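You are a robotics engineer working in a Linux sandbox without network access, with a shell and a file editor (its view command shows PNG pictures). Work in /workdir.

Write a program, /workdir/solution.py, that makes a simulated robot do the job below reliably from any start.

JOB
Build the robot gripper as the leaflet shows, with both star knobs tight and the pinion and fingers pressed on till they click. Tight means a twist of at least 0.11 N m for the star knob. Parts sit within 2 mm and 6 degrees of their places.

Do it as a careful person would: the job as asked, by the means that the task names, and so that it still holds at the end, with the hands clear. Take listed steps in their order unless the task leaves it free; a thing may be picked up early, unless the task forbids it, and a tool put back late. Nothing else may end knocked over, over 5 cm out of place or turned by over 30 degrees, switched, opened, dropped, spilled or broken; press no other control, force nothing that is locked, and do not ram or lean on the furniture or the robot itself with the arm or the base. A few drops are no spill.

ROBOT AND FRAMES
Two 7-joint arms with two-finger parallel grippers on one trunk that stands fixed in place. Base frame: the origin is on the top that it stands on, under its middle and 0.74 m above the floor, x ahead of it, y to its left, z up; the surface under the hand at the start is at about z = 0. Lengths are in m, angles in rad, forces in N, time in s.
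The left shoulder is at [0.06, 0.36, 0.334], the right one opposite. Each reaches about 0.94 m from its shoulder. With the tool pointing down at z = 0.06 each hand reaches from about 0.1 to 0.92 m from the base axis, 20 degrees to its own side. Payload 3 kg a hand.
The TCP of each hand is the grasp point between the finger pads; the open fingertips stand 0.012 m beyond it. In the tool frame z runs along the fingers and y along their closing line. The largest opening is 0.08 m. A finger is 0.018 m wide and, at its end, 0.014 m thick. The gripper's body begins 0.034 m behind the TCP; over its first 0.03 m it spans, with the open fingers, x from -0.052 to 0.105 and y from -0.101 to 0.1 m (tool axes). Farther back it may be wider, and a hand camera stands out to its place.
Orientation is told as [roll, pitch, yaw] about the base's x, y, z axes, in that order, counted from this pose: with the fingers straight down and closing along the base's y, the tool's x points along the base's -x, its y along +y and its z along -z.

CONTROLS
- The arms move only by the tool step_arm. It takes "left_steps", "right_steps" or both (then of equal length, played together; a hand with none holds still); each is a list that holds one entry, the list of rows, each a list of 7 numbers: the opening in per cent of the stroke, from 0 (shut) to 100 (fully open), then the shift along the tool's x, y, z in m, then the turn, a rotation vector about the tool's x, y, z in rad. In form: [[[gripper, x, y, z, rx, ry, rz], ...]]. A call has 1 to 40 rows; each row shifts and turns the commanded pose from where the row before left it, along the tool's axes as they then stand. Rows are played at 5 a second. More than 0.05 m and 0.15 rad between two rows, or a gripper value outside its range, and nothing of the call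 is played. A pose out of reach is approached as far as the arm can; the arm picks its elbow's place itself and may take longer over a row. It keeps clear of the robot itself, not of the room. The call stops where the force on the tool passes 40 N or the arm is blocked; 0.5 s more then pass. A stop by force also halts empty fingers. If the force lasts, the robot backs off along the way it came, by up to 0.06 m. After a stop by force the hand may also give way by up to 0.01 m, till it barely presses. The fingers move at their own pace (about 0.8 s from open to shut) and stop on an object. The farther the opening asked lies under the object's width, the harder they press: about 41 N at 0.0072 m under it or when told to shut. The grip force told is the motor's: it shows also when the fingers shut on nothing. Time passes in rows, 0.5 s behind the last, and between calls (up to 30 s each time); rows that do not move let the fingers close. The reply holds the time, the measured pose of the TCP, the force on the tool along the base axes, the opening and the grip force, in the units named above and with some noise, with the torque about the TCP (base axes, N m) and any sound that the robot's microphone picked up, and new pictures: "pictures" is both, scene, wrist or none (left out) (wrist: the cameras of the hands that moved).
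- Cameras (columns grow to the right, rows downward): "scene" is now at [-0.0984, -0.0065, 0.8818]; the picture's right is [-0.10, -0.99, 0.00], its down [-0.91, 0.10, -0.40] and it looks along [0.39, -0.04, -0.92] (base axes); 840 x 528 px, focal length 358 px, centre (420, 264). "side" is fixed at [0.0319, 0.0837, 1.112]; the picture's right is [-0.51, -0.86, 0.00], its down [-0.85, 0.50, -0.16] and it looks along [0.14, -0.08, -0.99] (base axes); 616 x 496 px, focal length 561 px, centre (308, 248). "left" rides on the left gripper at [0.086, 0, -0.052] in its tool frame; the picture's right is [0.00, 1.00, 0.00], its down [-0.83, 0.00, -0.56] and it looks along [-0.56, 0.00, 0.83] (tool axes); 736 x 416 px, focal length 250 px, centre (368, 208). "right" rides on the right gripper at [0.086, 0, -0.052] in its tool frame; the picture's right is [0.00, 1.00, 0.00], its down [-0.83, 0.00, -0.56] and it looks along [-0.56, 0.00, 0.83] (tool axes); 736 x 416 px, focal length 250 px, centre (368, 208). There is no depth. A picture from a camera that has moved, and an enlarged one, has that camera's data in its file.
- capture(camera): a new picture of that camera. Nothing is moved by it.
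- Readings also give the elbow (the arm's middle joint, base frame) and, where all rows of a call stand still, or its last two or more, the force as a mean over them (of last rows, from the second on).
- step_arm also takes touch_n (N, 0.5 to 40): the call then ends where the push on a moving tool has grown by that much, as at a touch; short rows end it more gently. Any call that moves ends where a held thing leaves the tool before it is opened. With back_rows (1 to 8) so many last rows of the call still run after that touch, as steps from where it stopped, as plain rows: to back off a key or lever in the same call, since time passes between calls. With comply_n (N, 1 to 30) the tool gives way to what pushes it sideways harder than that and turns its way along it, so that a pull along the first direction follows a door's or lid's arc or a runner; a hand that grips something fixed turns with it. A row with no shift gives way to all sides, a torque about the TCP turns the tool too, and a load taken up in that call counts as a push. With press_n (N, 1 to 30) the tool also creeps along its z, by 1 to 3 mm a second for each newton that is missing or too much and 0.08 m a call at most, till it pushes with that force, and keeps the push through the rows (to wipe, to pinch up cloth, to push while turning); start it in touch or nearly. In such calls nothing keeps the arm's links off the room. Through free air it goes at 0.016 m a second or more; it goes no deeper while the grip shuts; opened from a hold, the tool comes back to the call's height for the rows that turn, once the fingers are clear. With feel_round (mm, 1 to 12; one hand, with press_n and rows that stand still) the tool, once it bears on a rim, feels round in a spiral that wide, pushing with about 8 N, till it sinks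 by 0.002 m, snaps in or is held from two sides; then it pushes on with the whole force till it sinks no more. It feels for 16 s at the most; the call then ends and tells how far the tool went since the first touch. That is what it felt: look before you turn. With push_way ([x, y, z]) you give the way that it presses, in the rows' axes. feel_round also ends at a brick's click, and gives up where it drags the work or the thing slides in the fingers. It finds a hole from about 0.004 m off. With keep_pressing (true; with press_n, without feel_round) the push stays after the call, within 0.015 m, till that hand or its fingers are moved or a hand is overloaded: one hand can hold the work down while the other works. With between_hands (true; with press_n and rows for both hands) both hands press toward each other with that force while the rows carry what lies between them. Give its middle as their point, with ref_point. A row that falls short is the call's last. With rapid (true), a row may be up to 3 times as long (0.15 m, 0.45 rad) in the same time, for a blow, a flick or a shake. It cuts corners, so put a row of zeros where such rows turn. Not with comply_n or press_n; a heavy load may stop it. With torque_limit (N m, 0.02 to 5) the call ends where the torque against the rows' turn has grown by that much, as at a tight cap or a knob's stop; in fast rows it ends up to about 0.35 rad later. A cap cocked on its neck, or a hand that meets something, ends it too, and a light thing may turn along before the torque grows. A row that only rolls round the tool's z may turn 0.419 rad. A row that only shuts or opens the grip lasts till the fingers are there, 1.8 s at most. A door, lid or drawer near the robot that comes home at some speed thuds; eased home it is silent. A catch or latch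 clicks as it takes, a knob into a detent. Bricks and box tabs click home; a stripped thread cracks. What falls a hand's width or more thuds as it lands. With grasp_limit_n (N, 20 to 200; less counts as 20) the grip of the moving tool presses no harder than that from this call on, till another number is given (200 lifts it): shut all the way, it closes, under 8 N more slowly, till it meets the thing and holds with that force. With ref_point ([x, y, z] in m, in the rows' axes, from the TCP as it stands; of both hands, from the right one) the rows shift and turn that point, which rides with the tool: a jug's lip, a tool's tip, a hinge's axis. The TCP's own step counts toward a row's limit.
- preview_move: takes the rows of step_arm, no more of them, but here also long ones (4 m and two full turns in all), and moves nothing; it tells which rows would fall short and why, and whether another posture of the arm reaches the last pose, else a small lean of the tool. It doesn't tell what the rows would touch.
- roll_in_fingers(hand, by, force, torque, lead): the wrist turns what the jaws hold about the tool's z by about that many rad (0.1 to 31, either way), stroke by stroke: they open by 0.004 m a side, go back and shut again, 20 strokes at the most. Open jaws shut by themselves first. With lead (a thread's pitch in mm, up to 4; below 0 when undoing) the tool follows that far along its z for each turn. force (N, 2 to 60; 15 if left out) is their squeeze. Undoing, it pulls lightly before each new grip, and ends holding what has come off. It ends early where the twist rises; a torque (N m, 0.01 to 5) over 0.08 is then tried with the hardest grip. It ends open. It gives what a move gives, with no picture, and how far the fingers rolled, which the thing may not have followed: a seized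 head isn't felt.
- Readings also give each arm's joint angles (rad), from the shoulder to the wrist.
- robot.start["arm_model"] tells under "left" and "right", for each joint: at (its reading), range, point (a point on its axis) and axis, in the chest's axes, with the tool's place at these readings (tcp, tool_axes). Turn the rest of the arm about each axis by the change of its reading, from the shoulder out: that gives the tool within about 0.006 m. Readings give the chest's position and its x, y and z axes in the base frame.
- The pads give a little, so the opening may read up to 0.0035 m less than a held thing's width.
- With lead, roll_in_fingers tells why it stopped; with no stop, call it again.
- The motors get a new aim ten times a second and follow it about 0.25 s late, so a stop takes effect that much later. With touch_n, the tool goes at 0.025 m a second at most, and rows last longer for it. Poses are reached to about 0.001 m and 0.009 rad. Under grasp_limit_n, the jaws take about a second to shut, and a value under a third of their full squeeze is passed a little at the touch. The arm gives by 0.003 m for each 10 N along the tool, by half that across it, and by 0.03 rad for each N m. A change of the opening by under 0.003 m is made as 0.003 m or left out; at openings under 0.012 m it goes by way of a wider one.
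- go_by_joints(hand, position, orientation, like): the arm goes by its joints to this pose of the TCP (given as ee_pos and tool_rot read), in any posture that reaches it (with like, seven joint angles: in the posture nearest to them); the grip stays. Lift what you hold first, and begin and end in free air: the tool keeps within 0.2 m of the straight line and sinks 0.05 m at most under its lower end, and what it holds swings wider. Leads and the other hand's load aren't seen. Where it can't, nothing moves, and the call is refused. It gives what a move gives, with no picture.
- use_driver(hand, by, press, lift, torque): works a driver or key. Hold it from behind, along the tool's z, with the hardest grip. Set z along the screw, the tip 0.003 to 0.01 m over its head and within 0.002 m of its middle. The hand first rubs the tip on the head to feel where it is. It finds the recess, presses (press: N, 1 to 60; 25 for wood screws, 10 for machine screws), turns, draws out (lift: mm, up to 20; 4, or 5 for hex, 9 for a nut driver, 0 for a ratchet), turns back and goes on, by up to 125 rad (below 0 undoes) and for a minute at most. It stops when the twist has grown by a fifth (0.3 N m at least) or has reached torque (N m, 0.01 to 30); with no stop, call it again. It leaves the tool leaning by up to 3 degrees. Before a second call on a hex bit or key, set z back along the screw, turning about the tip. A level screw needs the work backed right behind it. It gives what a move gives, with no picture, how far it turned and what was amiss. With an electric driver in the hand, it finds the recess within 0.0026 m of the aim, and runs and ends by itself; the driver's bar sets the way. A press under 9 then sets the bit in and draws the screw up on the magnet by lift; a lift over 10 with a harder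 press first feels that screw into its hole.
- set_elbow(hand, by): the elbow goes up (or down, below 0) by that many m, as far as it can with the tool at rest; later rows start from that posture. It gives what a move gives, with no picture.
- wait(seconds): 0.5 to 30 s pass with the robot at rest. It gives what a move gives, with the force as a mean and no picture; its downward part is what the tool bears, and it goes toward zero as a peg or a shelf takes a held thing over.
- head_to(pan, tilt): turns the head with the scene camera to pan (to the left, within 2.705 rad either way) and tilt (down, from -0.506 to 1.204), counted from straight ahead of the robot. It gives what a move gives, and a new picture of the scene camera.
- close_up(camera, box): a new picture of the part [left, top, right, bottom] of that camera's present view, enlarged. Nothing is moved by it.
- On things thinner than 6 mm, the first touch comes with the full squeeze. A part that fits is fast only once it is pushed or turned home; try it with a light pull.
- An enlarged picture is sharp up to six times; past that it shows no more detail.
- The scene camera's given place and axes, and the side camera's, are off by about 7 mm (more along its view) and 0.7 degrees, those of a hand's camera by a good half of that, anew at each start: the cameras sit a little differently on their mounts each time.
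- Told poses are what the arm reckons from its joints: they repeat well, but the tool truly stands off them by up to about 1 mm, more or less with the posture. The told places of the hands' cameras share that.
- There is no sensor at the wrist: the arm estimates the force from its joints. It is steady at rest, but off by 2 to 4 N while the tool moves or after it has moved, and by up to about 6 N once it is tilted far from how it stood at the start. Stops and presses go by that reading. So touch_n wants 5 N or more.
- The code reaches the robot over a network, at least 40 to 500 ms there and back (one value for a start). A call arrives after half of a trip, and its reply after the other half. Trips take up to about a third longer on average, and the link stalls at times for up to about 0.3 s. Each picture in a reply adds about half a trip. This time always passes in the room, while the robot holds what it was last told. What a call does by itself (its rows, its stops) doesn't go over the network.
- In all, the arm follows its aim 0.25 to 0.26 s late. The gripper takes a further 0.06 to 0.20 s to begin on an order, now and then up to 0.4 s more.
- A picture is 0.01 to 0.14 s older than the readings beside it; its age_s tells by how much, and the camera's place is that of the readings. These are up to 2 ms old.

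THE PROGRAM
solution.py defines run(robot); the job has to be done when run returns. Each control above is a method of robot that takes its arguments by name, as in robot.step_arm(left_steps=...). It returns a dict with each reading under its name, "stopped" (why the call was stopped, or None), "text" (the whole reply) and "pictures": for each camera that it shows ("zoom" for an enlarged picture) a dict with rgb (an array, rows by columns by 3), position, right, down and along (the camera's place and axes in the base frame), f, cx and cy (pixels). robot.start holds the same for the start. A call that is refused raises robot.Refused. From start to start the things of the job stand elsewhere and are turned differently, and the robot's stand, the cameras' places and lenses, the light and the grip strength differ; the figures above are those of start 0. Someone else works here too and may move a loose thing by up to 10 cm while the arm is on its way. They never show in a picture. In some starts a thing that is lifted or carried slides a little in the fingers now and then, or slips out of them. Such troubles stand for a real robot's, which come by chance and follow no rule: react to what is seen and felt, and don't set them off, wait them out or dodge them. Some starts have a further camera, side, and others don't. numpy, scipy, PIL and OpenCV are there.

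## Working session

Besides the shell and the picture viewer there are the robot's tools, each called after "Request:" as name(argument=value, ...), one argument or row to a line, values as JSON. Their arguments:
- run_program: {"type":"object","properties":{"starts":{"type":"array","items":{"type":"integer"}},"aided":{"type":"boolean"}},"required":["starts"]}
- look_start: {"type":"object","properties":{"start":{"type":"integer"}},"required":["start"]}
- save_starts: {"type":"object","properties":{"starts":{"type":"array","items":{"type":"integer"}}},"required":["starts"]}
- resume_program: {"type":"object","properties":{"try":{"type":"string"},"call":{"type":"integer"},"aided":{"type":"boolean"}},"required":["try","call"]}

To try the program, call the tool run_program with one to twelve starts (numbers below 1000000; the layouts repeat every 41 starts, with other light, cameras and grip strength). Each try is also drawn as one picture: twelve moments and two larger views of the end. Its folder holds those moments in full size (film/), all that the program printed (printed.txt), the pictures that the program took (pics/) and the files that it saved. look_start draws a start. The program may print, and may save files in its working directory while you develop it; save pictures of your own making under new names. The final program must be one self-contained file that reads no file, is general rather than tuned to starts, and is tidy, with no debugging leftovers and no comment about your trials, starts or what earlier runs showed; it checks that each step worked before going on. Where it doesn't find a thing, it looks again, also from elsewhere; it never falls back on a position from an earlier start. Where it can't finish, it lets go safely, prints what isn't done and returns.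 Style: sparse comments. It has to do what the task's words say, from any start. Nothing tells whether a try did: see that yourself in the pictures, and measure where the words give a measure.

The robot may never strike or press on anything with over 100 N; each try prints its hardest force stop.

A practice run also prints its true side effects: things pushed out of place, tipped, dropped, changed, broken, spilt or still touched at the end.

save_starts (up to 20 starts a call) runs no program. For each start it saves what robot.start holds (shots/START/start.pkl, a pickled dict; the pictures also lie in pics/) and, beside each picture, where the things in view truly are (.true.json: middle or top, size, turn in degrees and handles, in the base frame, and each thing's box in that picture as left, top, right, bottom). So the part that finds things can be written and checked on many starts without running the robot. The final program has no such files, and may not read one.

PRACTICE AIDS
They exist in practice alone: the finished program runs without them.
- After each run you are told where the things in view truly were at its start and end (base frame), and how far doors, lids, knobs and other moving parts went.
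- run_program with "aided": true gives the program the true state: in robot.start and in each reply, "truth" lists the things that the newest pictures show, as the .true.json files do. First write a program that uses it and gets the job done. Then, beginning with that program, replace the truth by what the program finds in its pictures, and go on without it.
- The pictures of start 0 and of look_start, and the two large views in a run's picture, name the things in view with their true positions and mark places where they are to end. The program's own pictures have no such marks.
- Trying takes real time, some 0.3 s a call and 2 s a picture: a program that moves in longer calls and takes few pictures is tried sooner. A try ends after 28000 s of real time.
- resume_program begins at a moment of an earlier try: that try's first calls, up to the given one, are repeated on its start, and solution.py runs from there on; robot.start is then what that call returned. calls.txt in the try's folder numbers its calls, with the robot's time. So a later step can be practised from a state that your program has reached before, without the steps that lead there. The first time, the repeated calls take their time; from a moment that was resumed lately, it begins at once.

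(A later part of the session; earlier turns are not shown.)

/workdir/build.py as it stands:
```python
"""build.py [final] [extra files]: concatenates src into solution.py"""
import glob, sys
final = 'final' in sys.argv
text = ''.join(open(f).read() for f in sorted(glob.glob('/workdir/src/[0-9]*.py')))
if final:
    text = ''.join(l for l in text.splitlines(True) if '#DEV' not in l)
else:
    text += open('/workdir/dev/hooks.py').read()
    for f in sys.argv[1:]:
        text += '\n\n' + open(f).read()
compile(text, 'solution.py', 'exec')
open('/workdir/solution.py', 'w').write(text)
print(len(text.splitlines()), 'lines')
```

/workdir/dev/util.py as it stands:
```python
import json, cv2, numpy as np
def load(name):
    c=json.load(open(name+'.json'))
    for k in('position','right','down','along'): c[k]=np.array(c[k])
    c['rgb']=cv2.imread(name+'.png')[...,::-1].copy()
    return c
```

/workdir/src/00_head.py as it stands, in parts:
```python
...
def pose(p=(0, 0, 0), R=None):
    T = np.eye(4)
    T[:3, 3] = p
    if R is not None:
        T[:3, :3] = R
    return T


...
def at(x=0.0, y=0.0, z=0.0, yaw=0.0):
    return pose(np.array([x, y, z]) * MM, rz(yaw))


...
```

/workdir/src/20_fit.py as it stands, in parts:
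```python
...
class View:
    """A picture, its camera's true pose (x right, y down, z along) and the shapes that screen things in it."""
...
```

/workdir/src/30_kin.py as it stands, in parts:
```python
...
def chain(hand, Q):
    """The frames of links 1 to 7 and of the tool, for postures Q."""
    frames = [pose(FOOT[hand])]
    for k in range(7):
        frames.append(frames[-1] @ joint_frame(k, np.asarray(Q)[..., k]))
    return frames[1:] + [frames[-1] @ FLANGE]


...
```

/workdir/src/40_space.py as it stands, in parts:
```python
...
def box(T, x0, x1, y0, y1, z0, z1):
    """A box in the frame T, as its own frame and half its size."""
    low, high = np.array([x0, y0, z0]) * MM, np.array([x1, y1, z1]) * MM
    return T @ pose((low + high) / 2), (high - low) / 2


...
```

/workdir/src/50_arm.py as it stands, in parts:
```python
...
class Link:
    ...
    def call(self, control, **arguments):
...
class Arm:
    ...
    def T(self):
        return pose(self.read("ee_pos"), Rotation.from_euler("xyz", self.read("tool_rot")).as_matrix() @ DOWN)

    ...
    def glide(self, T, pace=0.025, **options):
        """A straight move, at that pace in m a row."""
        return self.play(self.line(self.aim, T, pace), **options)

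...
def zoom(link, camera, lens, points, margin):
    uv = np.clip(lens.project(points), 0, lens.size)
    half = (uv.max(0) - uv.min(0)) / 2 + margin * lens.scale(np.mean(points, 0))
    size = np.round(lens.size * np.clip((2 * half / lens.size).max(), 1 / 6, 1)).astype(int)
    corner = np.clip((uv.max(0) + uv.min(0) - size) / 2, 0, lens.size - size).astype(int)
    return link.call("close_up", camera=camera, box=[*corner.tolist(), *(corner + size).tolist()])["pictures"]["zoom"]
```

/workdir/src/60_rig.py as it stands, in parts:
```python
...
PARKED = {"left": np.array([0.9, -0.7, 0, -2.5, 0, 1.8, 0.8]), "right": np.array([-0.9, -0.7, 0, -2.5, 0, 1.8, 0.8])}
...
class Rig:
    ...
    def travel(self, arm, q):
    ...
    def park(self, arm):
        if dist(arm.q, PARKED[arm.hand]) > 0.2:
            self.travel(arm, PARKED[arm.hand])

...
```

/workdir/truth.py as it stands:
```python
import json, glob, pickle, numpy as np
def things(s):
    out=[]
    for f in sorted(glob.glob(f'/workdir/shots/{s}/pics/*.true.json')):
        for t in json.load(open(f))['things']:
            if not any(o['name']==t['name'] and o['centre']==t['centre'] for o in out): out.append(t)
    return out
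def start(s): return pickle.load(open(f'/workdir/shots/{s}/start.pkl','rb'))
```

View /workdir/start0/pics/000_scene.png

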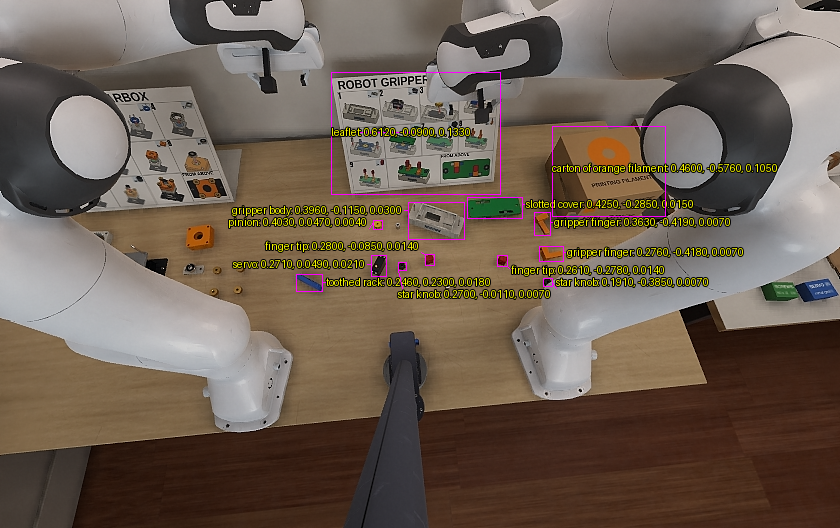

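```bash
cd /workdir; ls; ls runs; ls runs/014_start66 | head -80; ls shots/0 shots/0/pics; cat runs/014_start66/printed.txt | tail -30
```

```text
build.py
dev
mont2.py
montage.py
pics
runs
shots
solution.py
src
start0
truth.py
v
004_start0
005_start0
006_start0
007_start0
008_start9
009_start0
010_start0
011_start25
012_start25
013_start25
014_start66
014_start9
calls.txt
film
film.png
log.txt
pics
printed.txt
s0030_pick_servo.jpg
s0030_pick_servo.pkl
s0032_low_servo.jpg
s0032_low_servo.pkl
s0034_shut_servo.jpg
s0034_shut_servo.pkl
s0037_held_servo.jpg
s0037_held_servo.pkl
s0038_steep_servo.jpg
s0038_steep_servo.pkl
s0040_near_servo.jpg
s0040_near_servo.pkl
s0045_left_servo.jpg
s0045_left_servo.pkl
s0048_pick_pinion.jpg
s0048_pick_pinion.pkl
s0050_low_pinion.jpg
s0050_low_pinion.pkl
s0052_shut_pinion.jpg
s0052_shut_pinion.pkl
s0055_held_pinion.jpg
s0055_held_pinion.pkl
s0056_steep_pinion.jpg
s0056_steep_pinion.pkl
s0058_near_pinion.jpg
s0058_near_pinion.pkl
s0067_left_pinion.jpg
s0067_left_pinion.pkl
s0070_pick_rack.jpg
s0070_pick_rack.pkl
s0072_low_rack.jpg
s0072_low_rack.pkl
s0074_shut_rack.jpg
s0074_shut_rack.pkl
s0077_held_rack.jpg
s0077_held_rack.pkl
s0078_steep_rack.jpg
s0078_steep_rack.pkl
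s0080_near_rack.jpg
s0080_near_rack.pkl
s0085_left_rack.jpg
s0085_left_rack.pkl
s0088_pick_rack.jpg
s0088_pick_rack.pkl
s0090_low_rack.jpg
s0090_low_rack.pkl
s0092_shut_rack.jpg
s0092_shut_rack.pkl
s0095_held_rack.jpg
s0095_held_rack.pkl
s0096_steep_rack.jpg
s0096_steep_rack.pkl
s0098_near_rack.jpg
s0098_near_rack.pkl
s0103_left_rack.jpg
s0103_left_rack.pkl
s0109_pick_spacer.jpg
s0109_pick_spacer.pkl
s0111_low_spacer.jpg
s0111_low_spacer.pkl
s0113_shut_spacer.jpg
s0113_shut_spacer.pkl
s0116_held_spacer.jpg
s0116_held_spacer.pkl
s0117_steep_spacer.jpg
s0117_steep_spacer.pkl
s0119_near_spacer.jpg
s0119_near_spacer.pkl
s0124_left_spacer.jpg
s0124_left_spacer.pkl
s0127_pick_spacer.jpg
s0127_pick_spacer.pkl
s0129_low_spacer.jpg
s0129_low_spacer.pkl
shots/0:
pics
start.pkl

shots/0/pics:
000_left.json
000_left.png
000_left.true.json
000_right.json
000_right.png
000_right.true.json
000_scene.json
000_scene.png
000_scene.true.json
000_side.json
000_side.png
000_side.true.json
[129]   low 0.84 [-0.09 -0.07  0.    0.    0.    0.  ] joint [ 0.06  0.02 -0.11  0.    0.    0.  ] z -0.13
[131]   width 0.0113 shut 0.8 [ 0.36 -1.14 -0.    0.42  0.44 -0.  ] hold [ 0.28 -0.98  0.17 -1.43 -0.33 -3.98]
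[134]   held 0.8 [-0.38 -0.63  0.1  -0.08  0.52  0.  ]
[135]   body 0.46 [ 0.27  1.18 -0.38  0.    0.    2.78]
[137]   low 0.53 [ 0.11 -0.2   0.    0.    0.   -0.65] joint [ 0.08 -0.05 -0.02  0.    0.   -0.46] z 0.04
[138]   over off [ 0.5 -0.1 31.7  3.2  1.6 -0.5] F [ 0.  -1.4 -1.1] M [0.27 0.04 0.14] w 0.0113
[139]   in 0 off [ 0.7 -0.3 25.6  2.3  1.2 -0.5] F [ 0.4 -1.7 -0.9] M [ 0.32  0.1  -0.02] w 0.0113 True
[142]   in 1.2 off [-1.6 -0.9  1.7 -7.  -2.6 -0.5] F [-0.2  0.  -1.4] M [ 0.1   0.07 -0.12] w 0.0113 False
[145]   left spacer 0.46 0.72 [ 0.04 -0.18 -0.2  -0.7  -1.12 -0.  ]
[151] pick cover right 0.65 [-0.36 -0.6  -0.75  0.    0.   19.37]
[153]   low 0.58 [ 0.1  -0.06  0.    0.    0.   -0.82] joint [ 0.15  0.    0.17  0.    0.   -1.06] z 11.42
[155]   width 0.0558 shut 0.62 [-0.13  0.01  0.   -1.1   2.36  0.88] hold [ 0.14 -0.08 -0.18 -1.1   2.36  1.09]
[158]   held 0.66 [ 0.62 -1.29 -0.07 -4.99 -0.37  0.63]
[159]   body 0.71 [-0.75  0.77 -0.18  0.    0.    2.32]
[162]   over off [ 0.2 -0.1 20.2  2.9  4.3 -3.8] F [-0.2 -1.4  0.3] M [ 0.15  0.17 -0.04] w 0.0558
[163]   in 0 off [-0.2 -0.1  0.4  2.9  4.3 -3.8] F [-0.7 -0.2  0.8] M [ 0.08 -0.15  0.06] w 0.0558 False
[166]   left cover 0.59 0.71 [ 0.08 -0.16 -0.88  1.78  3.7  -0.25]
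[172] pick knob left 0.16 [-2.22 -1.14 -0.    0.    0.    8.61]
[174]   low 0.21 [ 1.61  0.1   0.    0.    0.   15.22] joint [-0.63  0.04  1.32  0.    0.   19.43] z 1.32
[176]   width 0.0183 shut 0.17 [ 0.52 -0.48 -0.    0.08  0.01 -6.47] hold [-0.44 -0.71  1.12 -1.92  0.02 13.11]
[179]   held 0.21 [-1.3   0.39 -0.09  0.   -0.14  9.59]
[180]   body 0.46 [ 0.79 -2.03 -0.19  0.    0.   -3.25]
[182]   low 0.38 [-0.22 -0.05  0.    0.    0.    0.14] joint [-0.09  0.03  0.13  0.    0.    0.39] z 0.53
[183]   over off [ 0.4 -0.4  8.2  1.1 -0.  -3. ] F [-0.7 -0.7  1.4] M [0.13 0.09 0.01] w 0.0183
[184]   in off [ 0.6 -0.3  5.5  3.1  2.  -3. ] F [ 0.4 -0.6  1.4] M [0.05 0.22 0.04] w 0.0187 stopped in row 10 (left hand): the force on the tool changed by as much as was asked; the commanded pose now lies on the row's line, as far along as the tool got
[184] knob set
[185]  roll off [  4.    1.1   2.8 -13.3 -10.4 863. ] F [-0.4 -1.3 -0.4] M [ 0.16  0.09 -0.12] w 0.0308 fingers rolled: 21.118 | strokes: 7
[187]  roll off [  4.2   1.4   1.3 -15.9 -11.1 498.9] F [ 0.1 -2.4 -1.8] M [ 0.31 -0.01  0.07] w 0.0296 fingers rolled: 16.057 | strokes: 6
[189]  roll off [    5.6     5.7     1.4    10.9   -15.7 -3117. ] F [-0.1 -1.7 -0.9] M [ 0.36 -0.05  0.12] w 0.0296 heard: snap | fingers rolled: 3.334 | strokes: 4 | stopped: the twist at the wrist rose to the torque asked for
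[193]   left knob 0.04 0.23 [  2.02  -0.65  -4.54   7.23   8.33 142.46]
```

```bash
cd /workdir; ls -t v | head -100 | tr '\n' ' '; ls pics | head; ls runs/004_start0 runs/004_start0/pics | head -60; cat shots/0/pics/000_scene.true.json | head -c 3500
```

```text
a.png b.png leaf2.png leaf1.png leaf0.png m1.png runs/004_start0:
calls.txt
film
film.png
pics
printed.txt
solution.py

runs/004_start0/pics:
000_left.json
000_left.png
000_right.json
000_right.png
000_scene.json
000_scene.png
000_side.json
000_side.png
001_zoom.json
001_zoom.png
002_zoom.json
002_zoom.png
{"time_s": 0.0, "things": [{"name": "gripper body", "centre": [0.396, -0.115, 0.03], "size": [0.148, 0.056, 0.06], "yaw": -116.0, "tilt": 0, "foot_top_z": [0.0, 0.06], "box": [408, 202, 464, 239]}, {"name": "servo", "centre": [0.271, 0.049, 0.021], "size": [0.054, 0.02, 0.041], "yaw": 151.0, "tilt": 0, "foot_top_z": [0.0, 0.041], "box": [371, 255, 386, 276]}, {"name": "slotted cover", "centre": [0.425, -0.285, 0.015], "size": [0.148, 0.056, 0.005], "yaw": -90.0, "tilt": 0, "foot_top_z": [0.012, 0.017], "box": [467, 197, 522, 218]}, {"name": "toothed rack", "centre": [0.246, 0.23, 0.018], "size": [0.072, 0.013, 0.036], "yaw": -123.0, "tilt": 0, "foot_top_z": [0.0, 0.036], "box": [296, 274, 322, 291]}, {"name": "spacer", "centre": [0.201, -0.124, 0.009], "size": [0.012, 0.012, 0.018], "yaw": 68.0, "tilt": 0, "foot_top_z": [0.0, 0.018]}, {"name": "finger tip", "centre": [0.261, -0.278, 0.014], "size": [0.015, 0.021, 0.028], "yaw": -22.0, "tilt": 0, "foot_top_z": [0.0, 0.028], "box": [497, 255, 507, 266]}, {"name": "toothed rack", "centre": [0.068, -0.002, 0.018], "size": [0.072, 0.013, 0.036], "yaw": -91.0, "tilt": 0, "foot_top_z": [0.0, 0.036]}, {"name": "spacer", "centre": [0.39, -0.009, 0.009], "size": [0.012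, 0.012, 0.018], "yaw": 119.0, "tilt": 0, "foot_top_z": [0.0, 0.018]}, {"name": "finger tip", "centre": [0.28, -0.085, 0.014], "size": [0.015, 0.021, 0.028], "yaw": -166.0, "tilt": 0, "foot_top_z": [0.0, 0.028], "box": [425, 254, 434, 265]}, {"name": "pinion", "centre": [0.403, 0.047, 0.004], "size": [0.027, 0.027, 0.008], "yaw": 137.0, "tilt": 0, "foot_top_z": [0.0, 0.008], "box": [373, 220, 382, 229]}, {"name": "star knob", "centre": [0.191, -0.385, 0.007], "size": [0.02, 0.02, 0.013], "yaw": -120.0, "tilt": 0, "foot_top_z": [0.0, 0.013], "box": [543, 278, 552, 286]}, {"name": "gripper finger", "centre": [0.276, -0.418, 0.007], "size": [0.017, 0.034, 0.056], "yaw": -81.0, "tilt": 97, "foot_top_z": [-0.005, 0.019], "box": [539, 246, 563, 261]}, {"name": "star knob", "centre": [0.27, -0.011, 0.007], "size": [0.02, 0.02, 0.013], "yaw": 101.0, "tilt": 0, "foot_top_z": [0.0, 0.013], "box": [398, 262, 406, 270]}, {"name": "gripper finger", "centre": [0.363, -0.419, 0.007], "size": [0.017, 0.034, 0.056], "yaw": -159.0, "tilt": 97, "foot_top_z": [-0.005, 0.019], "box": [534, 212, 550, 235]}, {"name": "leaflet", "centre": [0.612, -0.09, 0.133], "size": [0.42, 0.193, 0.265], "yaw": -89.0, "tilt": 0, "foot_top_z": [0.0, 0.265], "box": [331, 72, 500, 194]}, {"name": "carton of orange filament", "centre": [0.46, -0.576, 0.105], "size": [0.21, 0.21, 0.07], "yaw": -85.0, "tilt": 0, "foot_top_z": [0.07, 0.14], "box": [552, 126, 665, 216]}]}
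```

View /workdir/v/leaf2.png

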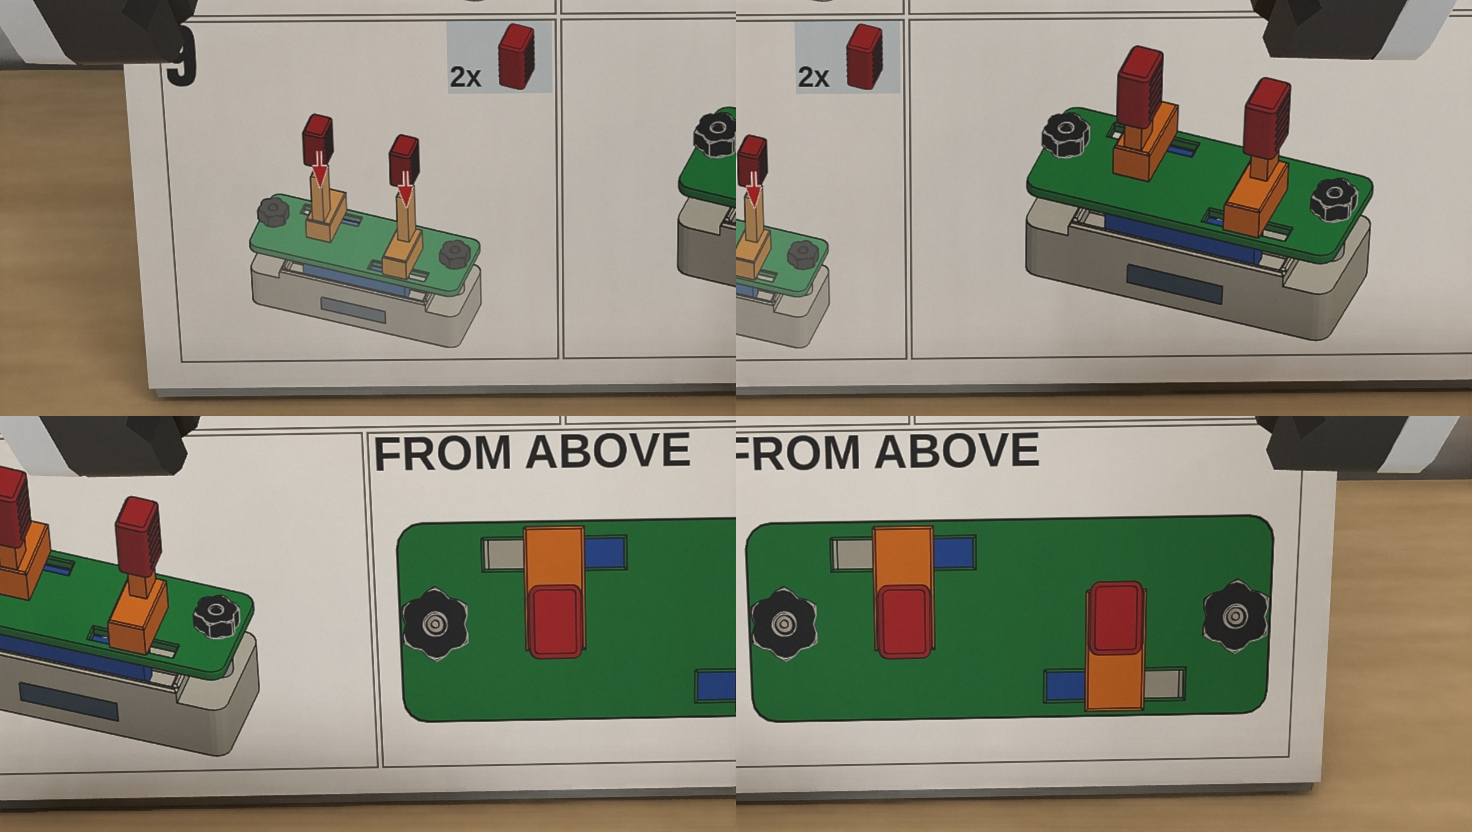

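View /workdir/runs/004_start0/pics/001_zoom.png

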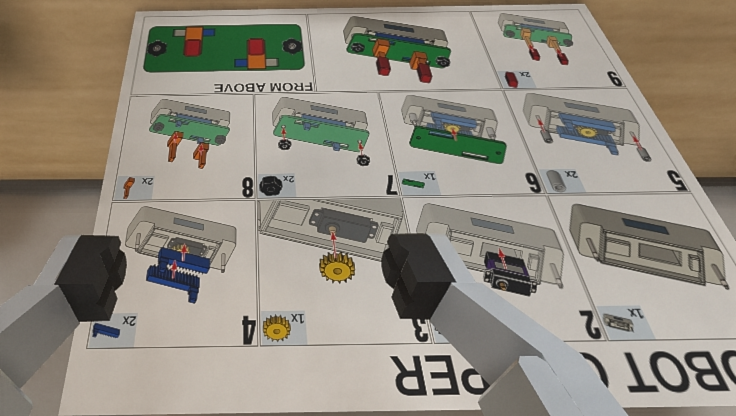

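```bash
cd /workdir; cat montage.py; python montage.py v/a.png 4 0.55 $(for s in 1 2 3 4 5 6 7 8 10 11 12 13 14 15 16 17; do echo shots/$s/pics/000_scene.png; done); python - <<'E'
from truth import *
import collections
c=collections.Counter()
for s in range(41):
    for t in things(s):
        c[(t['name'],tuple(t['size']),t['tilt'])]+=1
for k,v in sorted(c.items()): print(k,v)
E
```

```text
import cv2, numpy as np, sys
def mont(files, out, cols, scale=1.0, crop=None):
    ims=[]
    for f in files:
        im=cv2.imread(f)
        if crop: im=im[crop[1]:crop[3],crop[0]:crop[2]]
        im=cv2.resize(im,None,fx=scale,fy=scale,interpolation=cv2.INTER_AREA if scale<1 else cv2.INTER_CUBIC)
        cv2.putText(im,f[-28:],(3,14),0,0.45,(0,255,255),1)
        ims.append(im)
    h=max(i.shape[0] for i in ims); w=max(i.shape[1] for i in ims)
    rows=(len(ims)+cols-1)//cols
    M=np.zeros((rows*h,cols*w,3),np.uint8)
    for k,i in enumerate(ims):
        M[k//cols*h:k//cols*h+i.shape[0],k%cols*w:k%cols*w+i.shape[1]]=i
    cv2.imwrite(out,M)
if __name__=='__main__':
    mont(sys.argv[4:],sys.argv[1],int(sys.argv[2]),float(sys.argv[3]))
('carton of grey filament', (0.21, 0.21, 0.07), 0) 2
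('carton of orange filament', (0.21, 0.21, 0.07), 0) 23
('finger tip', (0.015, 0.021, 0.028), 0) 82
('gearbox cover', (0.06, 0.06, 0.023), 0) 4
('gripper body', (0.148, 0.056, 0.06), 0) 41
('gripper finger', (0.017, 0.034, 0.056), 92) 1
('gripper finger', (0.017, 0.034, 0.056), 97) 81
('leaflet', (0.42, 0.193, 0.265), 0) 42
('pinion', (0.027, 0.027, 0.008), 0) 41
('servo', (0.054, 0.02, 0.041), 0) 41
('slotted cover', (0.148, 0.056, 0.005), 0) 41
('spacer', (0.012, 0.012, 0.018), 0) 81
('star knob', (0.02, 0.02, 0.013), 0) 82
('thumb nut', (0.02, 0.02, 0.013), 0) 12
('toothed rack', (0.072, 0.013, 0.036), 0) 82
```

View /workdir/v/a.png

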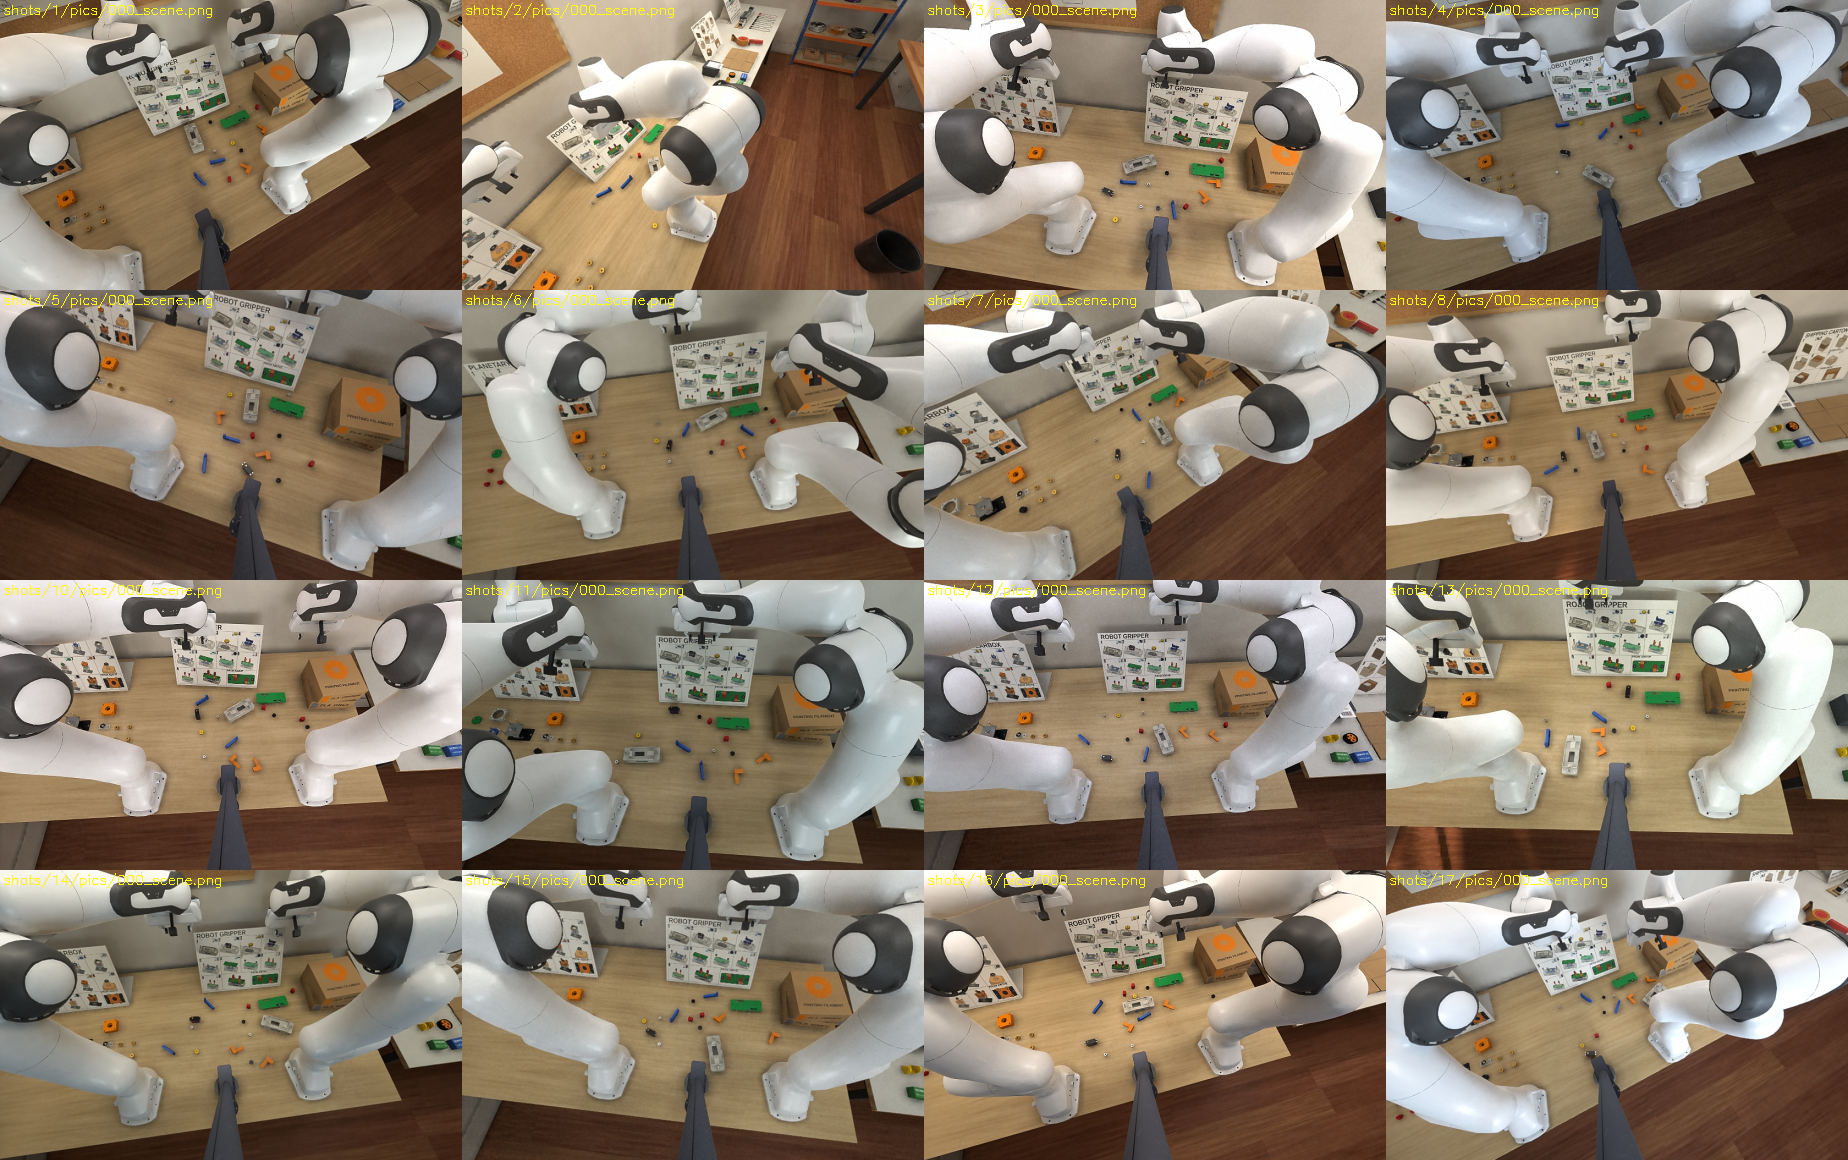

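```bash
cd /workdir/dev; cat > t15.py <<'E'
from lib import *
sys.path.insert(0,'/workdir')
from truth import *
for s in range(0,41,4):
    st=start(s); p=st['pictures']['scene']
    print(s, st['head pan, tilt'], np.round(p['position'],3), round(p['f']), p['rgb'].shape, [ (k,round(v['f']),v['rgb'].shape[:2]) for k,v in st['pictures'].items() if k!='scene'], st['left_ee_pos'], st['right_ee_pos'])
print(chain('left',PARKED['left'])[7])
for s in range(41):
    th=things(s)
    print(s,[ (t['name'][:11],t['centre'][:2],t['yaw']) for t in th if t['name'] in('leaflet','slotted cover') or 'carton' in t['name']])
E
python t15.py; grep -n "left rack\|left pinion\|left servo" ../runs/014*/log.txt
```

```text
0 [-0.105, 1.162] [-0.098 -0.006  0.882] 358 (528, 840, 3) [('right', 250, (416, 736)), ('left', 250, (416, 736)), ('side', 561, (496, 616))] [0.6105, 0.2169, 0.3092] [0.53, -0.1947, 0.2769]
4 [-0.298, 1.143] [-0.099 -0.019  0.883] 336 (528, 840, 3) [('right', 250, (416, 736)), ('left', 250, (416, 736)), ('side', 681, (496, 616))] [0.632, 0.1684, 0.2566] [0.4986, -0.2303, 0.2727]
8 [-0.201, 1.112] [-0.095 -0.013  0.885] 335 (528, 840, 3) [('right', 250, (416, 736)), ('left', 250, (416, 736)), ('side', 597, (496, 616))] [0.523, 0.4021, 0.2775] [0.6514, -0.1899, 0.328]
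12 [-0.045, 1.11] [-0.094 -0.003  0.885] 355 (528, 840, 3) [('right', 250, (416, 736)), ('left', 250, (416, 736)), ('side', 552, (496, 616))] [0.5401, 0.366, 0.327] [0.6419, -0.1237, 0.3507]
16 [-0.251, 1.169] [-0.101 -0.015  0.881] 358 (528, 840, 3) [('right', 250, (416, 736)), ('left', 250, (416, 736)), ('side', 681, (496, 616))] [0.6642, 0.2111, 0.3092] [0.4787, -0.2432, 0.2793]
20 [0.234, 1.152] [-0.099  0.015  0.882] 372 (528, 840, 3) [('right', 250, (416, 736)), ('left', 250, (416, 736)), ('side', 593, (496, 616))] [0.5228, 0.4122, 0.2846] [0.5918, -0.071, 0.2793]
24 [0.246, 1.236] [-0.106  0.014  0.878] 365 (528, 840, 3) [('right', 250, (416, 736)), ('left', 250, (416, 736)), ('side', 681, (496, 616))] [0.411, 0.4923, 0.3575] [0.5422, -0.0061, 0.3329]
28 [0.037, 1.23] [-0.104  0.002  0.878] 397 (528, 840, 3) [('right', 250, (416, 736)), ('left', 250, (416, 736)), ('side', 678, (496, 616))] [0.5465, 0.3902, 0.256] [0.4722, -0.1123, 0.2558]
32 [0.129, 1.091] [-0.093  0.009  0.886] 421 (528, 840, 3) [('right', 250, (416, 736)), ('left', 250, (416, 736)), ('side', 681, (496, 616))] [0.4797, 0.4707, 0.3182] [0.4848, -0.011, 0.3015]
36 [0.267, 1.107] [-0.096  0.017  0.885] 315 (528, 840, 3) [('right', 250, (416, 736)), ('left', 250, (416, 736)), ('side', 593, (496, 616))] [0.4107, 0.507, 0.3247] [0.5677, 0.076, 0.3214]
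40 [-0.274, 1.131] [-0.098 -0.017  0.884] 346 (528, 840, 3) [('right', 250, (416, 736)), ('left', 250, (416, 736)), ('side', 561, (496, 616))] [0.5254, 0.239, 0.3102] [0.4973, -0.2472, 0.313]
[[-0.633 -0.774  0.     0.271]
 [-0.774  0.633 -0.     0.627]
 [-0.    -0.    -1.     0.415]
 [ 0.     0.     0.     1.   ]]
0 [('slotted cov', [0.425, -0.285], -90.0), ('leaflet', [0.612, -0.09], -89.0), ('carton of o', [0.46, -0.576], -85.0)]
1 [('slotted cov', [0.425, -0.335], -90.0), ('leaflet', [0.624, -0.15], -90.0), ('carton of o', [0.46, -0.626], -85.0)]
2 [('slotted cov', [0.433, -0.725], -93.0), ('leaflet', [0.605, -0.538], -95.0)]
3 [('slotted cov', [0.325, -0.185], -90.0), ('leaflet', [0.532, -0.083], -91.0), ('leaflet', [0.509, 0.76], -90.0)]
4 [('slotted cov', [0.427, -0.284], -90.0), ('leaflet', [0.624, -0.1], -90.0), ('carton of o', [0.46, -0.576], -85.0)]
5 [('slotted cov', [0.435, -0.049], -93.0), ('leaflet', [0.624, 0.15], -90.0), ('carton of o', [0.46, -0.326], -85.0)]
6 [('slotted cov', [0.379, -0.32], -87.0), ('carton of o', [0.41, -0.626], -85.0), ('leaflet', [0.539, -0.213], -88.0)]
7 [('slotted cov', [0.425, -0.435], -90.0), ('leaflet', [0.629, -0.259], -88.0), ('carton of o', [0.46, -0.726], -85.0)]
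8 [('slotted cov', [0.425, -0.235], -90.0), ('leaflet', [0.623, -0.012], -90.0)]
9 [('slotted cov', [0.375, -0.235], -90.0), ('leaflet', [0.577, -0.082], -89.0)]
10 [('slotted cov', [0.425, -0.235], -90.0), ('carton of o', [0.46, -0.526], -85.0), ('leaflet', [0.611, 0.029], -96.0)]
11 [('slotted cov', [0.425, -0.135], -90.0), ('leaflet', [0.624, 0.004], -90.0)]
12 [('slotted cov', [0.425, -0.185], -90.0), ('leaflet', [0.631, 0.009], -91.0)]
13 [('slotted cov', [0.375, -0.185], -90.0), ('leaflet', [0.582, 0.0], -90.0)]
14 [('slotted cov', [0.378, -0.283], -86.0), ('leaflet', [0.582, -0.139], -91.0), ('carton of o', [0.41, -0.576], -85.0)]
15 [('slotted cov', [0.381, -0.198], -87.0), ('leaflet', [0.577, -0.01], -90.0)]
16 [('slotted cov', [0.425, -0.235], -90.0), ('leaflet', [0.613, -0.032], -89.0), ('carton of o', [0.46, -0.526], -85.0)]
17 [('slotted cov', [0.426, -0.324], -90.0), ('leaflet', [0.615, -0.124], -91.0), ('carton of o', [0.46, -0.626], -85.0)]
18 [('slotted cov', [0.425, -0.135], -90.0), ('leaflet', [0.587, 0.173], -91.0), ('carton of o', [0.46, -0.426], -85.0)]
19 [('slotted cov', [0.434, -0.048], -89.0), ('leaflet', [0.624, 0.152], -89.0)]
20 [('slotted cov', [0.425, -0.135], -90.0), ('leaflet', [0.615, -0.04], -92.0)]
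21 [('slotted cov', [0.433, -0.124], -89.0), ('carton of o', [0.46, -0.426], -85.0), ('leaflet', [0.635, 0.059], -90.0)]
22 [('slotted cov', [0.382, -0.297], -90.0), ('leaflet', [0.575, -0.033], -90.0), ('carton of o', [0.41, -0.576], -85.0)]
23 [('slotted cov', [0.425, -0.235], -90.0), ('leaflet', [0.62, -0.051], -90.0), ('carton of o', [0.46, -0.526], -85.0)]
24 [('slotted cov', [0.432, -0.124], -91.0), ('leaflet', [0.589, -0.07], -93.0)]
25 [('slotted cov', [0.423, -0.233], -92.0), ('leaflet', [0.625, -0.076], -88.0), ('carton of o', [0.46, -0.526], -85.0)]
26 [('slotted cov', [0.425, -0.335], -90.0), ('carton of o', [0.46, -0.626], -85.0), ('carton of g', [0.46, -0.62], -92.0), ('leaflet', [0.624, -0.15], -90.0)]
27 [('slotted cov', [0.425, -0.135], -90.0), ('leaflet', [0.624, 0.05], -90.0)]
28 [('slotted cov', [0.321, -0.235], -91.0), ('leaflet', [0.533, -0.083], -90.0), ('leaflet', [0.508, 0.71], -90.0)]
29 [('slotted cov', [0.428, -0.335], -96.0), ('leaflet', [0.614, -0.183], -90.0)]
30 [('slotted cov', [0.435, -0.273], -92.0), ('carton of o', [0.46, -0.576], -85.0), ('leaflet', [0.615, -0.039], -87.0)]
31 [('slotted cov', [0.425, -0.235], -90.0), ('leaflet', [0.626, -0.092], -91.0), ('carton of o', [0.46, -0.526], -85.0)]
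32 [('slotted cov', [0.427, -0.149], -86.0), ('leaflet', [0.624, 0.025], -90.0)]
33 [('slotted cov', [0.42, -0.123], -85.0), ('leaflet', [0.608, 0.085], -89.0)]
34 [('slotted cov', [0.43, -0.123], -92.0), ('leaflet', [0.627, 0.064], -90.0)]
35 [('slotted cov', [0.42, -0.135], -86.0), ('leaflet', [0.634, 0.056], -90.0), ('carton of o', [0.46, -0.426], -85.0)]
36 [('slotted cov', [0.425, -0.135], -90.0), ('leaflet', [0.624, 0.05], -90.0)]
37 [('slotted cov', [0.375, -0.135], -90.0), ('leaflet', [0.564, -0.038], -89.0), ('carton of o', [0.41, -0.426], -85.0)]
38 [('slotted cov', [0.425, -0.335], -90.0), ('leaflet', [0.581, -0.186], -85.0), ('carton of o', [0.46, -0.626], -85.0)]
39 [('slotted cov', [0.425, -0.285], -90.0), ('carton of o', [0.46, -0.576], -85.0), ('carton of g', [0.46, -0.57], -92.0)]
40 [('slotted cov', [0.425, -0.285], -90.0), ('leaflet', [0.609, -0.08], -91.0), ('carton of o', [0.46, -0.576], -85.0)]
../runs/014_start66/log.txt:51:[45 t78]   left servo 0.75 0.45 [  0.22  -0.06   0.38   1.02  -5.02 -11.27]
../runs/014_start66/log.txt:80:[67 t112]   left pinion 0.75 0.67 [ -0.15  -0.32   2.61 -26.52  -5.53 -30.39]
../runs/014_start66/log.txt:100:[85 t141]   left rack 0.65 0.64 [-0.01  0.34 -0.06  0.83 -9.29  0.2 ]
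../runs/014_start66/log.txt:120:[103 t170]   left rack 0.55 0.67 [-1.19 -0.    0.18  7.63  4.35  1.34]
../runs/014_start9/log.txt:51:[45 t83]   left servo 0.64 0.41 [ 0.37  0.67 -0.12  8.21 -0.32  0.33]
../runs/014_start9/log.txt:87:[73 t134]   left pinion 0.63 0.61 [  0.39  -0.84   1.3  -23.62 -35.81  -1.14]
../runs/014_start9/log.txt:110:[94 t168]   left rack 0.61 0.59 [ 1.09 -0.22 -0.17  5.09  0.93  0.73]
../runs/014_start9/log.txt:134:[116 t205]   left rack 0.54 0.61 [-2.56 -0.07  2.3  -0.43 19.78  1.1 ]
```

```bash
cd /workdir; cat > dev/x3.py <<'E'
def run(robot):
    rig = Rig(robot)
    rig.furniture.append(box(at(), 380, 900, -1200, 1200, 0, 200))
    rig.furniture.append(box(at(), 780, 900, -1200, 1200, 0, 1000))
    for arm in rig.arms:
        arm.glide(pose((-0.04, 0, max(0.36 - arm.T[2, 3], 0))) @ arm.T)
    rig.furniture.append(box(at(), 380, 900, -1200, 1200, 0, 290))
    for arm in rig.arms: rig.park(arm)
    r = rig.link.call("head_to", pan=0.0, tilt=1.2)
    lens = View(r["pictures"]["scene"])
    for x in (0.15, 0.45):
        for y in (0.35, -0.1, -0.55):
            zoom(rig.link, "scene", lens, np.array([[x - .16, y - .23, 0], [x + .16, y + .23, 0], [x - .16, y + .23, 0], [x + .16, y - .23, 0]]), 0.0)
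    for arm in rig.arms:
        q = PARKED[arm.hand].copy(); q[6] = -2.3 if arm.hand == "left" else 2.6
        rig.travel(arm, q)
        rig.link.call("capture", camera=arm.hand)
    pickle.dump([a.q for a in rig.arms], open("q.pkl", "wb"))
E
python build.py dev/x3.py
```

```text
953 lines
```

Request:
run_program(
  starts=[125,149,130],
)

```text
start 125: the program ran to its end; ended at 21 s after 16 calls; force stops 0; side effects: none; picture: runs/015_start125/film.png
truly, at the start (base frame, m): gripper body middle [0.283, -0.503, 0.03], turned 133.0 degrees; servo middle [0.153, -0.629, 0.021], turned -34.0 degrees; slotted cover middle [0.433, -0.725, 0.015], turned -93.0 degrees; toothed rack middle [0.382, -0.386, 0.018], turned -98.0 degrees; spacer middle [0.461, -0.234, 0.009], turned 142.0 degrees; finger tip middle [0.417, -0.549, 0.014], turned -140.0 degrees; toothed rack middle [0.447, -0.297, 0.018], turned -124.0 degrees; spacer middle [0.457, -0.525, 0.009], turned 128.0 degrees; finger tip middle [0.304, -0.692, 0.014], turned 25.0 degrees; pinion middle [0.146, -0.266, 0.004], turned -154.0 degrees; star knob middle [0.076, -0.54, 0.007], turned -5.0 degrees; gripper finger middle [0.125, -0.735, 0.007], turned 97.0 degrees; star knob middle [0.257, -0.613, 0.007], turned 137.0 degrees; gripper finger middle [0.298, -0.787, 0.007], turned 4.0 degrees; leaflet middle [0.605, -0.538, 0.133], turned -95.0 degrees; gearbox cover middle [0.4, 0.075, 0.012], turned -85.0 degrees
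truly, at the end (base frame, m): gripper body middle [0.283, -0.503, 0.03], turned 133.0 degrees; servo middle [0.153, -0.629, 0.021], turned -34.0 degrees; slotted cover middle [0.433, -0.725, 0.015], turned -93.0 degrees; toothed rack middle [0.382, -0.386, 0.018], turned -98.0 degrees; spacer middle [0.461, -0.234, 0.009], turned 142.0 degrees; finger tip middle [0.417, -0.549, 0.014], turned -140.0 degrees; toothed rack middle [0.447, -0.297, 0.018], turned -124.0 degrees; spacer middle [0.457, -0.525, 0.009], turned 128.0 degrees; finger tip middle [0.304, -0.692, 0.014], turned 25.0 degrees; pinion middle [0.146, -0.266, 0.004], turned -154.0 degrees; star knob middle [0.076, -0.54, 0.007], turned -5.0 degrees; gripper finger middle [0.125, -0.735, 0.007], turned 97.0 degrees; star knob middle [0.257, -0.613, 0.007], turned 137.0 degrees; gripper finger middle [0.298, -0.787, 0.007], turned 4.0 degrees

start 149: the program ran to its end; ended at 23 s after 16 calls; force stops 0; side effects: none; picture: runs/015_start149/film.png
truly, at the start (base frame, m): gripper body middle [0.235, 0.212, 0.03], turned 85.0 degrees; servo middle [0.43, 0.046, 0.021], turned -20.0 degrees; slotted cover middle [0.425, -0.335, 0.015], turned -90.0 degrees; toothed rack middle [0.396, -0.144, 0.018], turned 82.0 degrees; finger tip middle [0.354, -0.202, 0.014], turned 97.0 degrees; toothed rack middle [0.261, -0.279, 0.018], turned 31.0 degrees; spacer middle [0.324, -0.129, 0.009], turned -5.0 degrees; finger tip middle [0.288, -0.066, 0.014], turned -126.0 degrees; pinion middle [0.202, 0.058, 0.004], turned 16.0 degrees; star knob middle [0.251, 0.02, 0.007], turned 166.0 degrees; gripper finger middle [0.145, -0.169, 0.007], turned -139.0 degrees; star knob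 middle [0.268, -0.429, 0.007], turned 144.0 degrees; gripper finger middle [0.495, -0.328, 0.007], turned 169.0 degrees; leaflet middle [0.624, -0.15, 0.133], turned -90.0 degrees; carton of orange filament middle [0.46, -0.626, 0.105], turned -85.0 degrees; carton of grey filament middle [0.46, -0.62, 0.035], turned -92.0 degrees
truly, at the end (base frame, m): gripper body middle [0.235, 0.212, 0.03], turned 85.0 degrees; servo middle [0.43, 0.046, 0.021], turned -20.0 degrees; slotted cover middle [0.425, -0.335, 0.015], turned -90.0 degrees; toothed rack middle [0.396, -0.144, 0.018], turned 82.0 degrees; finger tip middle [0.354, -0.202, 0.014], turned 97.0 degrees; toothed rack middle [0.261, -0.279, 0.018], turned 31.0 degrees; spacer middle [0.324, -0.129, 0.009], turned -5.0 degrees; finger tip middle [0.288, -0.066, 0.014], turned -126.0 degrees; pinion middle [0.202, 0.058, 0.004], turned 16.0 degrees; star knob middle [0.251, 0.02, 0.007], turned 166.0 degrees; gripper finger middle [0.145, -0.169, 0.007], turned -139.0 degrees; star knob middle [0.268, -0.429, 0.007], turned 144.0 degrees; gripper finger middle [0.495, -0.328, 0.007], turned 169.0 degrees; carton of orange filament middle [0.46, -0.626, 0.105], turned -85.0 degrees; carton of grey filament middle [0.46, -0.62, 0.035], turned -92.0 degrees; planet carrier middle [0.32, 0.74, 0.014], turned -70.0 degrees

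start 130: the program ran to its end; ended at 22 s after 16 calls; force stops 0; side effects: none; picture: runs/015_start130/film.png
truly, at the start (base frame, m): gripper body middle [0.242, -0.289, 0.03], turned -4.0 degrees; servo middle [0.242, -0.053, 0.021], turned 149.0 degrees; slotted cover middle [0.425, -0.435, 0.015], turned -90.0 degrees; toothed rack middle [0.066, -0.115, 0.018], turned -36.0 degrees; spacer middle [0.37, 0.004, 0.009], turned 15.0 degrees; finger tip middle [0.211, -0.412, 0.014], turned -85.0 degrees; toothed rack middle [0.386, -0.234, 0.018], turned 3.0 degrees; spacer middle [0.236, -0.188, 0.009], turned 177.0 degrees; finger tip middle [0.243, -0.453, 0.014], turned -64.0 degrees; pinion middle [0.155, -0.002, 0.004], turned -53.0 degrees; star knob middle [0.408, -0.33, 0.007], turned -150.0 degrees; gripper finger middle [0.193, -0.558, 0.007], turned 113.0 degrees; star knob middle [0.46, -0.185, 0.007], turned 178.0 degrees; gripper finger middle [0.333, -0.473, 0.007], turned 125.0 degrees; leaflet middle [0.629, -0.259, 0.133], turned -88.0 degrees; carton of orange filament middle [0.46, -0.726, 0.105], turned -85.0 degrees
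truly, at the end (base frame, m): gripper body middle [0.242, -0.289, 0.03], turned -4.0 degrees; servo middle [0.242, -0.053, 0.021], turned 149.0 degrees; slotted cover middle [0.425, -0.435, 0.015], turned -90.0 degrees; toothed rack middle [0.066, -0.115, 0.018], turned -36.0 degrees; spacer middle [0.37, 0.004, 0.009], turned 15.0 degrees; finger tip middle [0.211, -0.412, 0.014], turned -85.0 degrees; toothed rack middle [0.386, -0.234, 0.018], turned 3.0 degrees; spacer middle [0.236, -0.188, 0.009], turned 177.0 degrees; finger tip middle [0.243, -0.453, 0.014], turned -64.0 degrees; pinion middle [0.155, -0.002, 0.004], turned -53.0 degrees; star knob middle [0.408, -0.33, 0.007], turned -150.0 degrees; gripper finger middle [0.193, -0.558, 0.007], turned 113.0 degrees; star knob middle [0.46, -0.185, 0.007], turned 178.0 degrees; gripper finger middle [0.333, -0.473, 0.007], turned 125.0 degrees; carton of orange filament middle [0.46, -0.726, 0.105], turned -85.0 degrees; planet carrier middle [0.32, 0.64, 0.014], turned -70.0 degrees
```

```bash
cd /workdir; ls runs/015_start125/pics | grep png | tr '\n' ' '; python montage.py v/a.png 3 0.75 $(for s in 125 149 130; do ls runs/015_start$s/pics/*_scene.png | tail -1;  ls runs/015_start$s/pics/*_right.png | tail -1; ls runs/015_start$s/pics/*_left.png | tail -1; done); python montage.py v/b.png 3 0.75 runs/015_start149/pics/*zoom.png
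```

```text
000_left.png 000_right.png 000_scene.png 000_side.png 007_scene.png 008_zoom.png 009_zoom.png 010_zoom.png 011_zoom.png 012_zoom.png 013_zoom.png 016_left.png 018_right.png 
```

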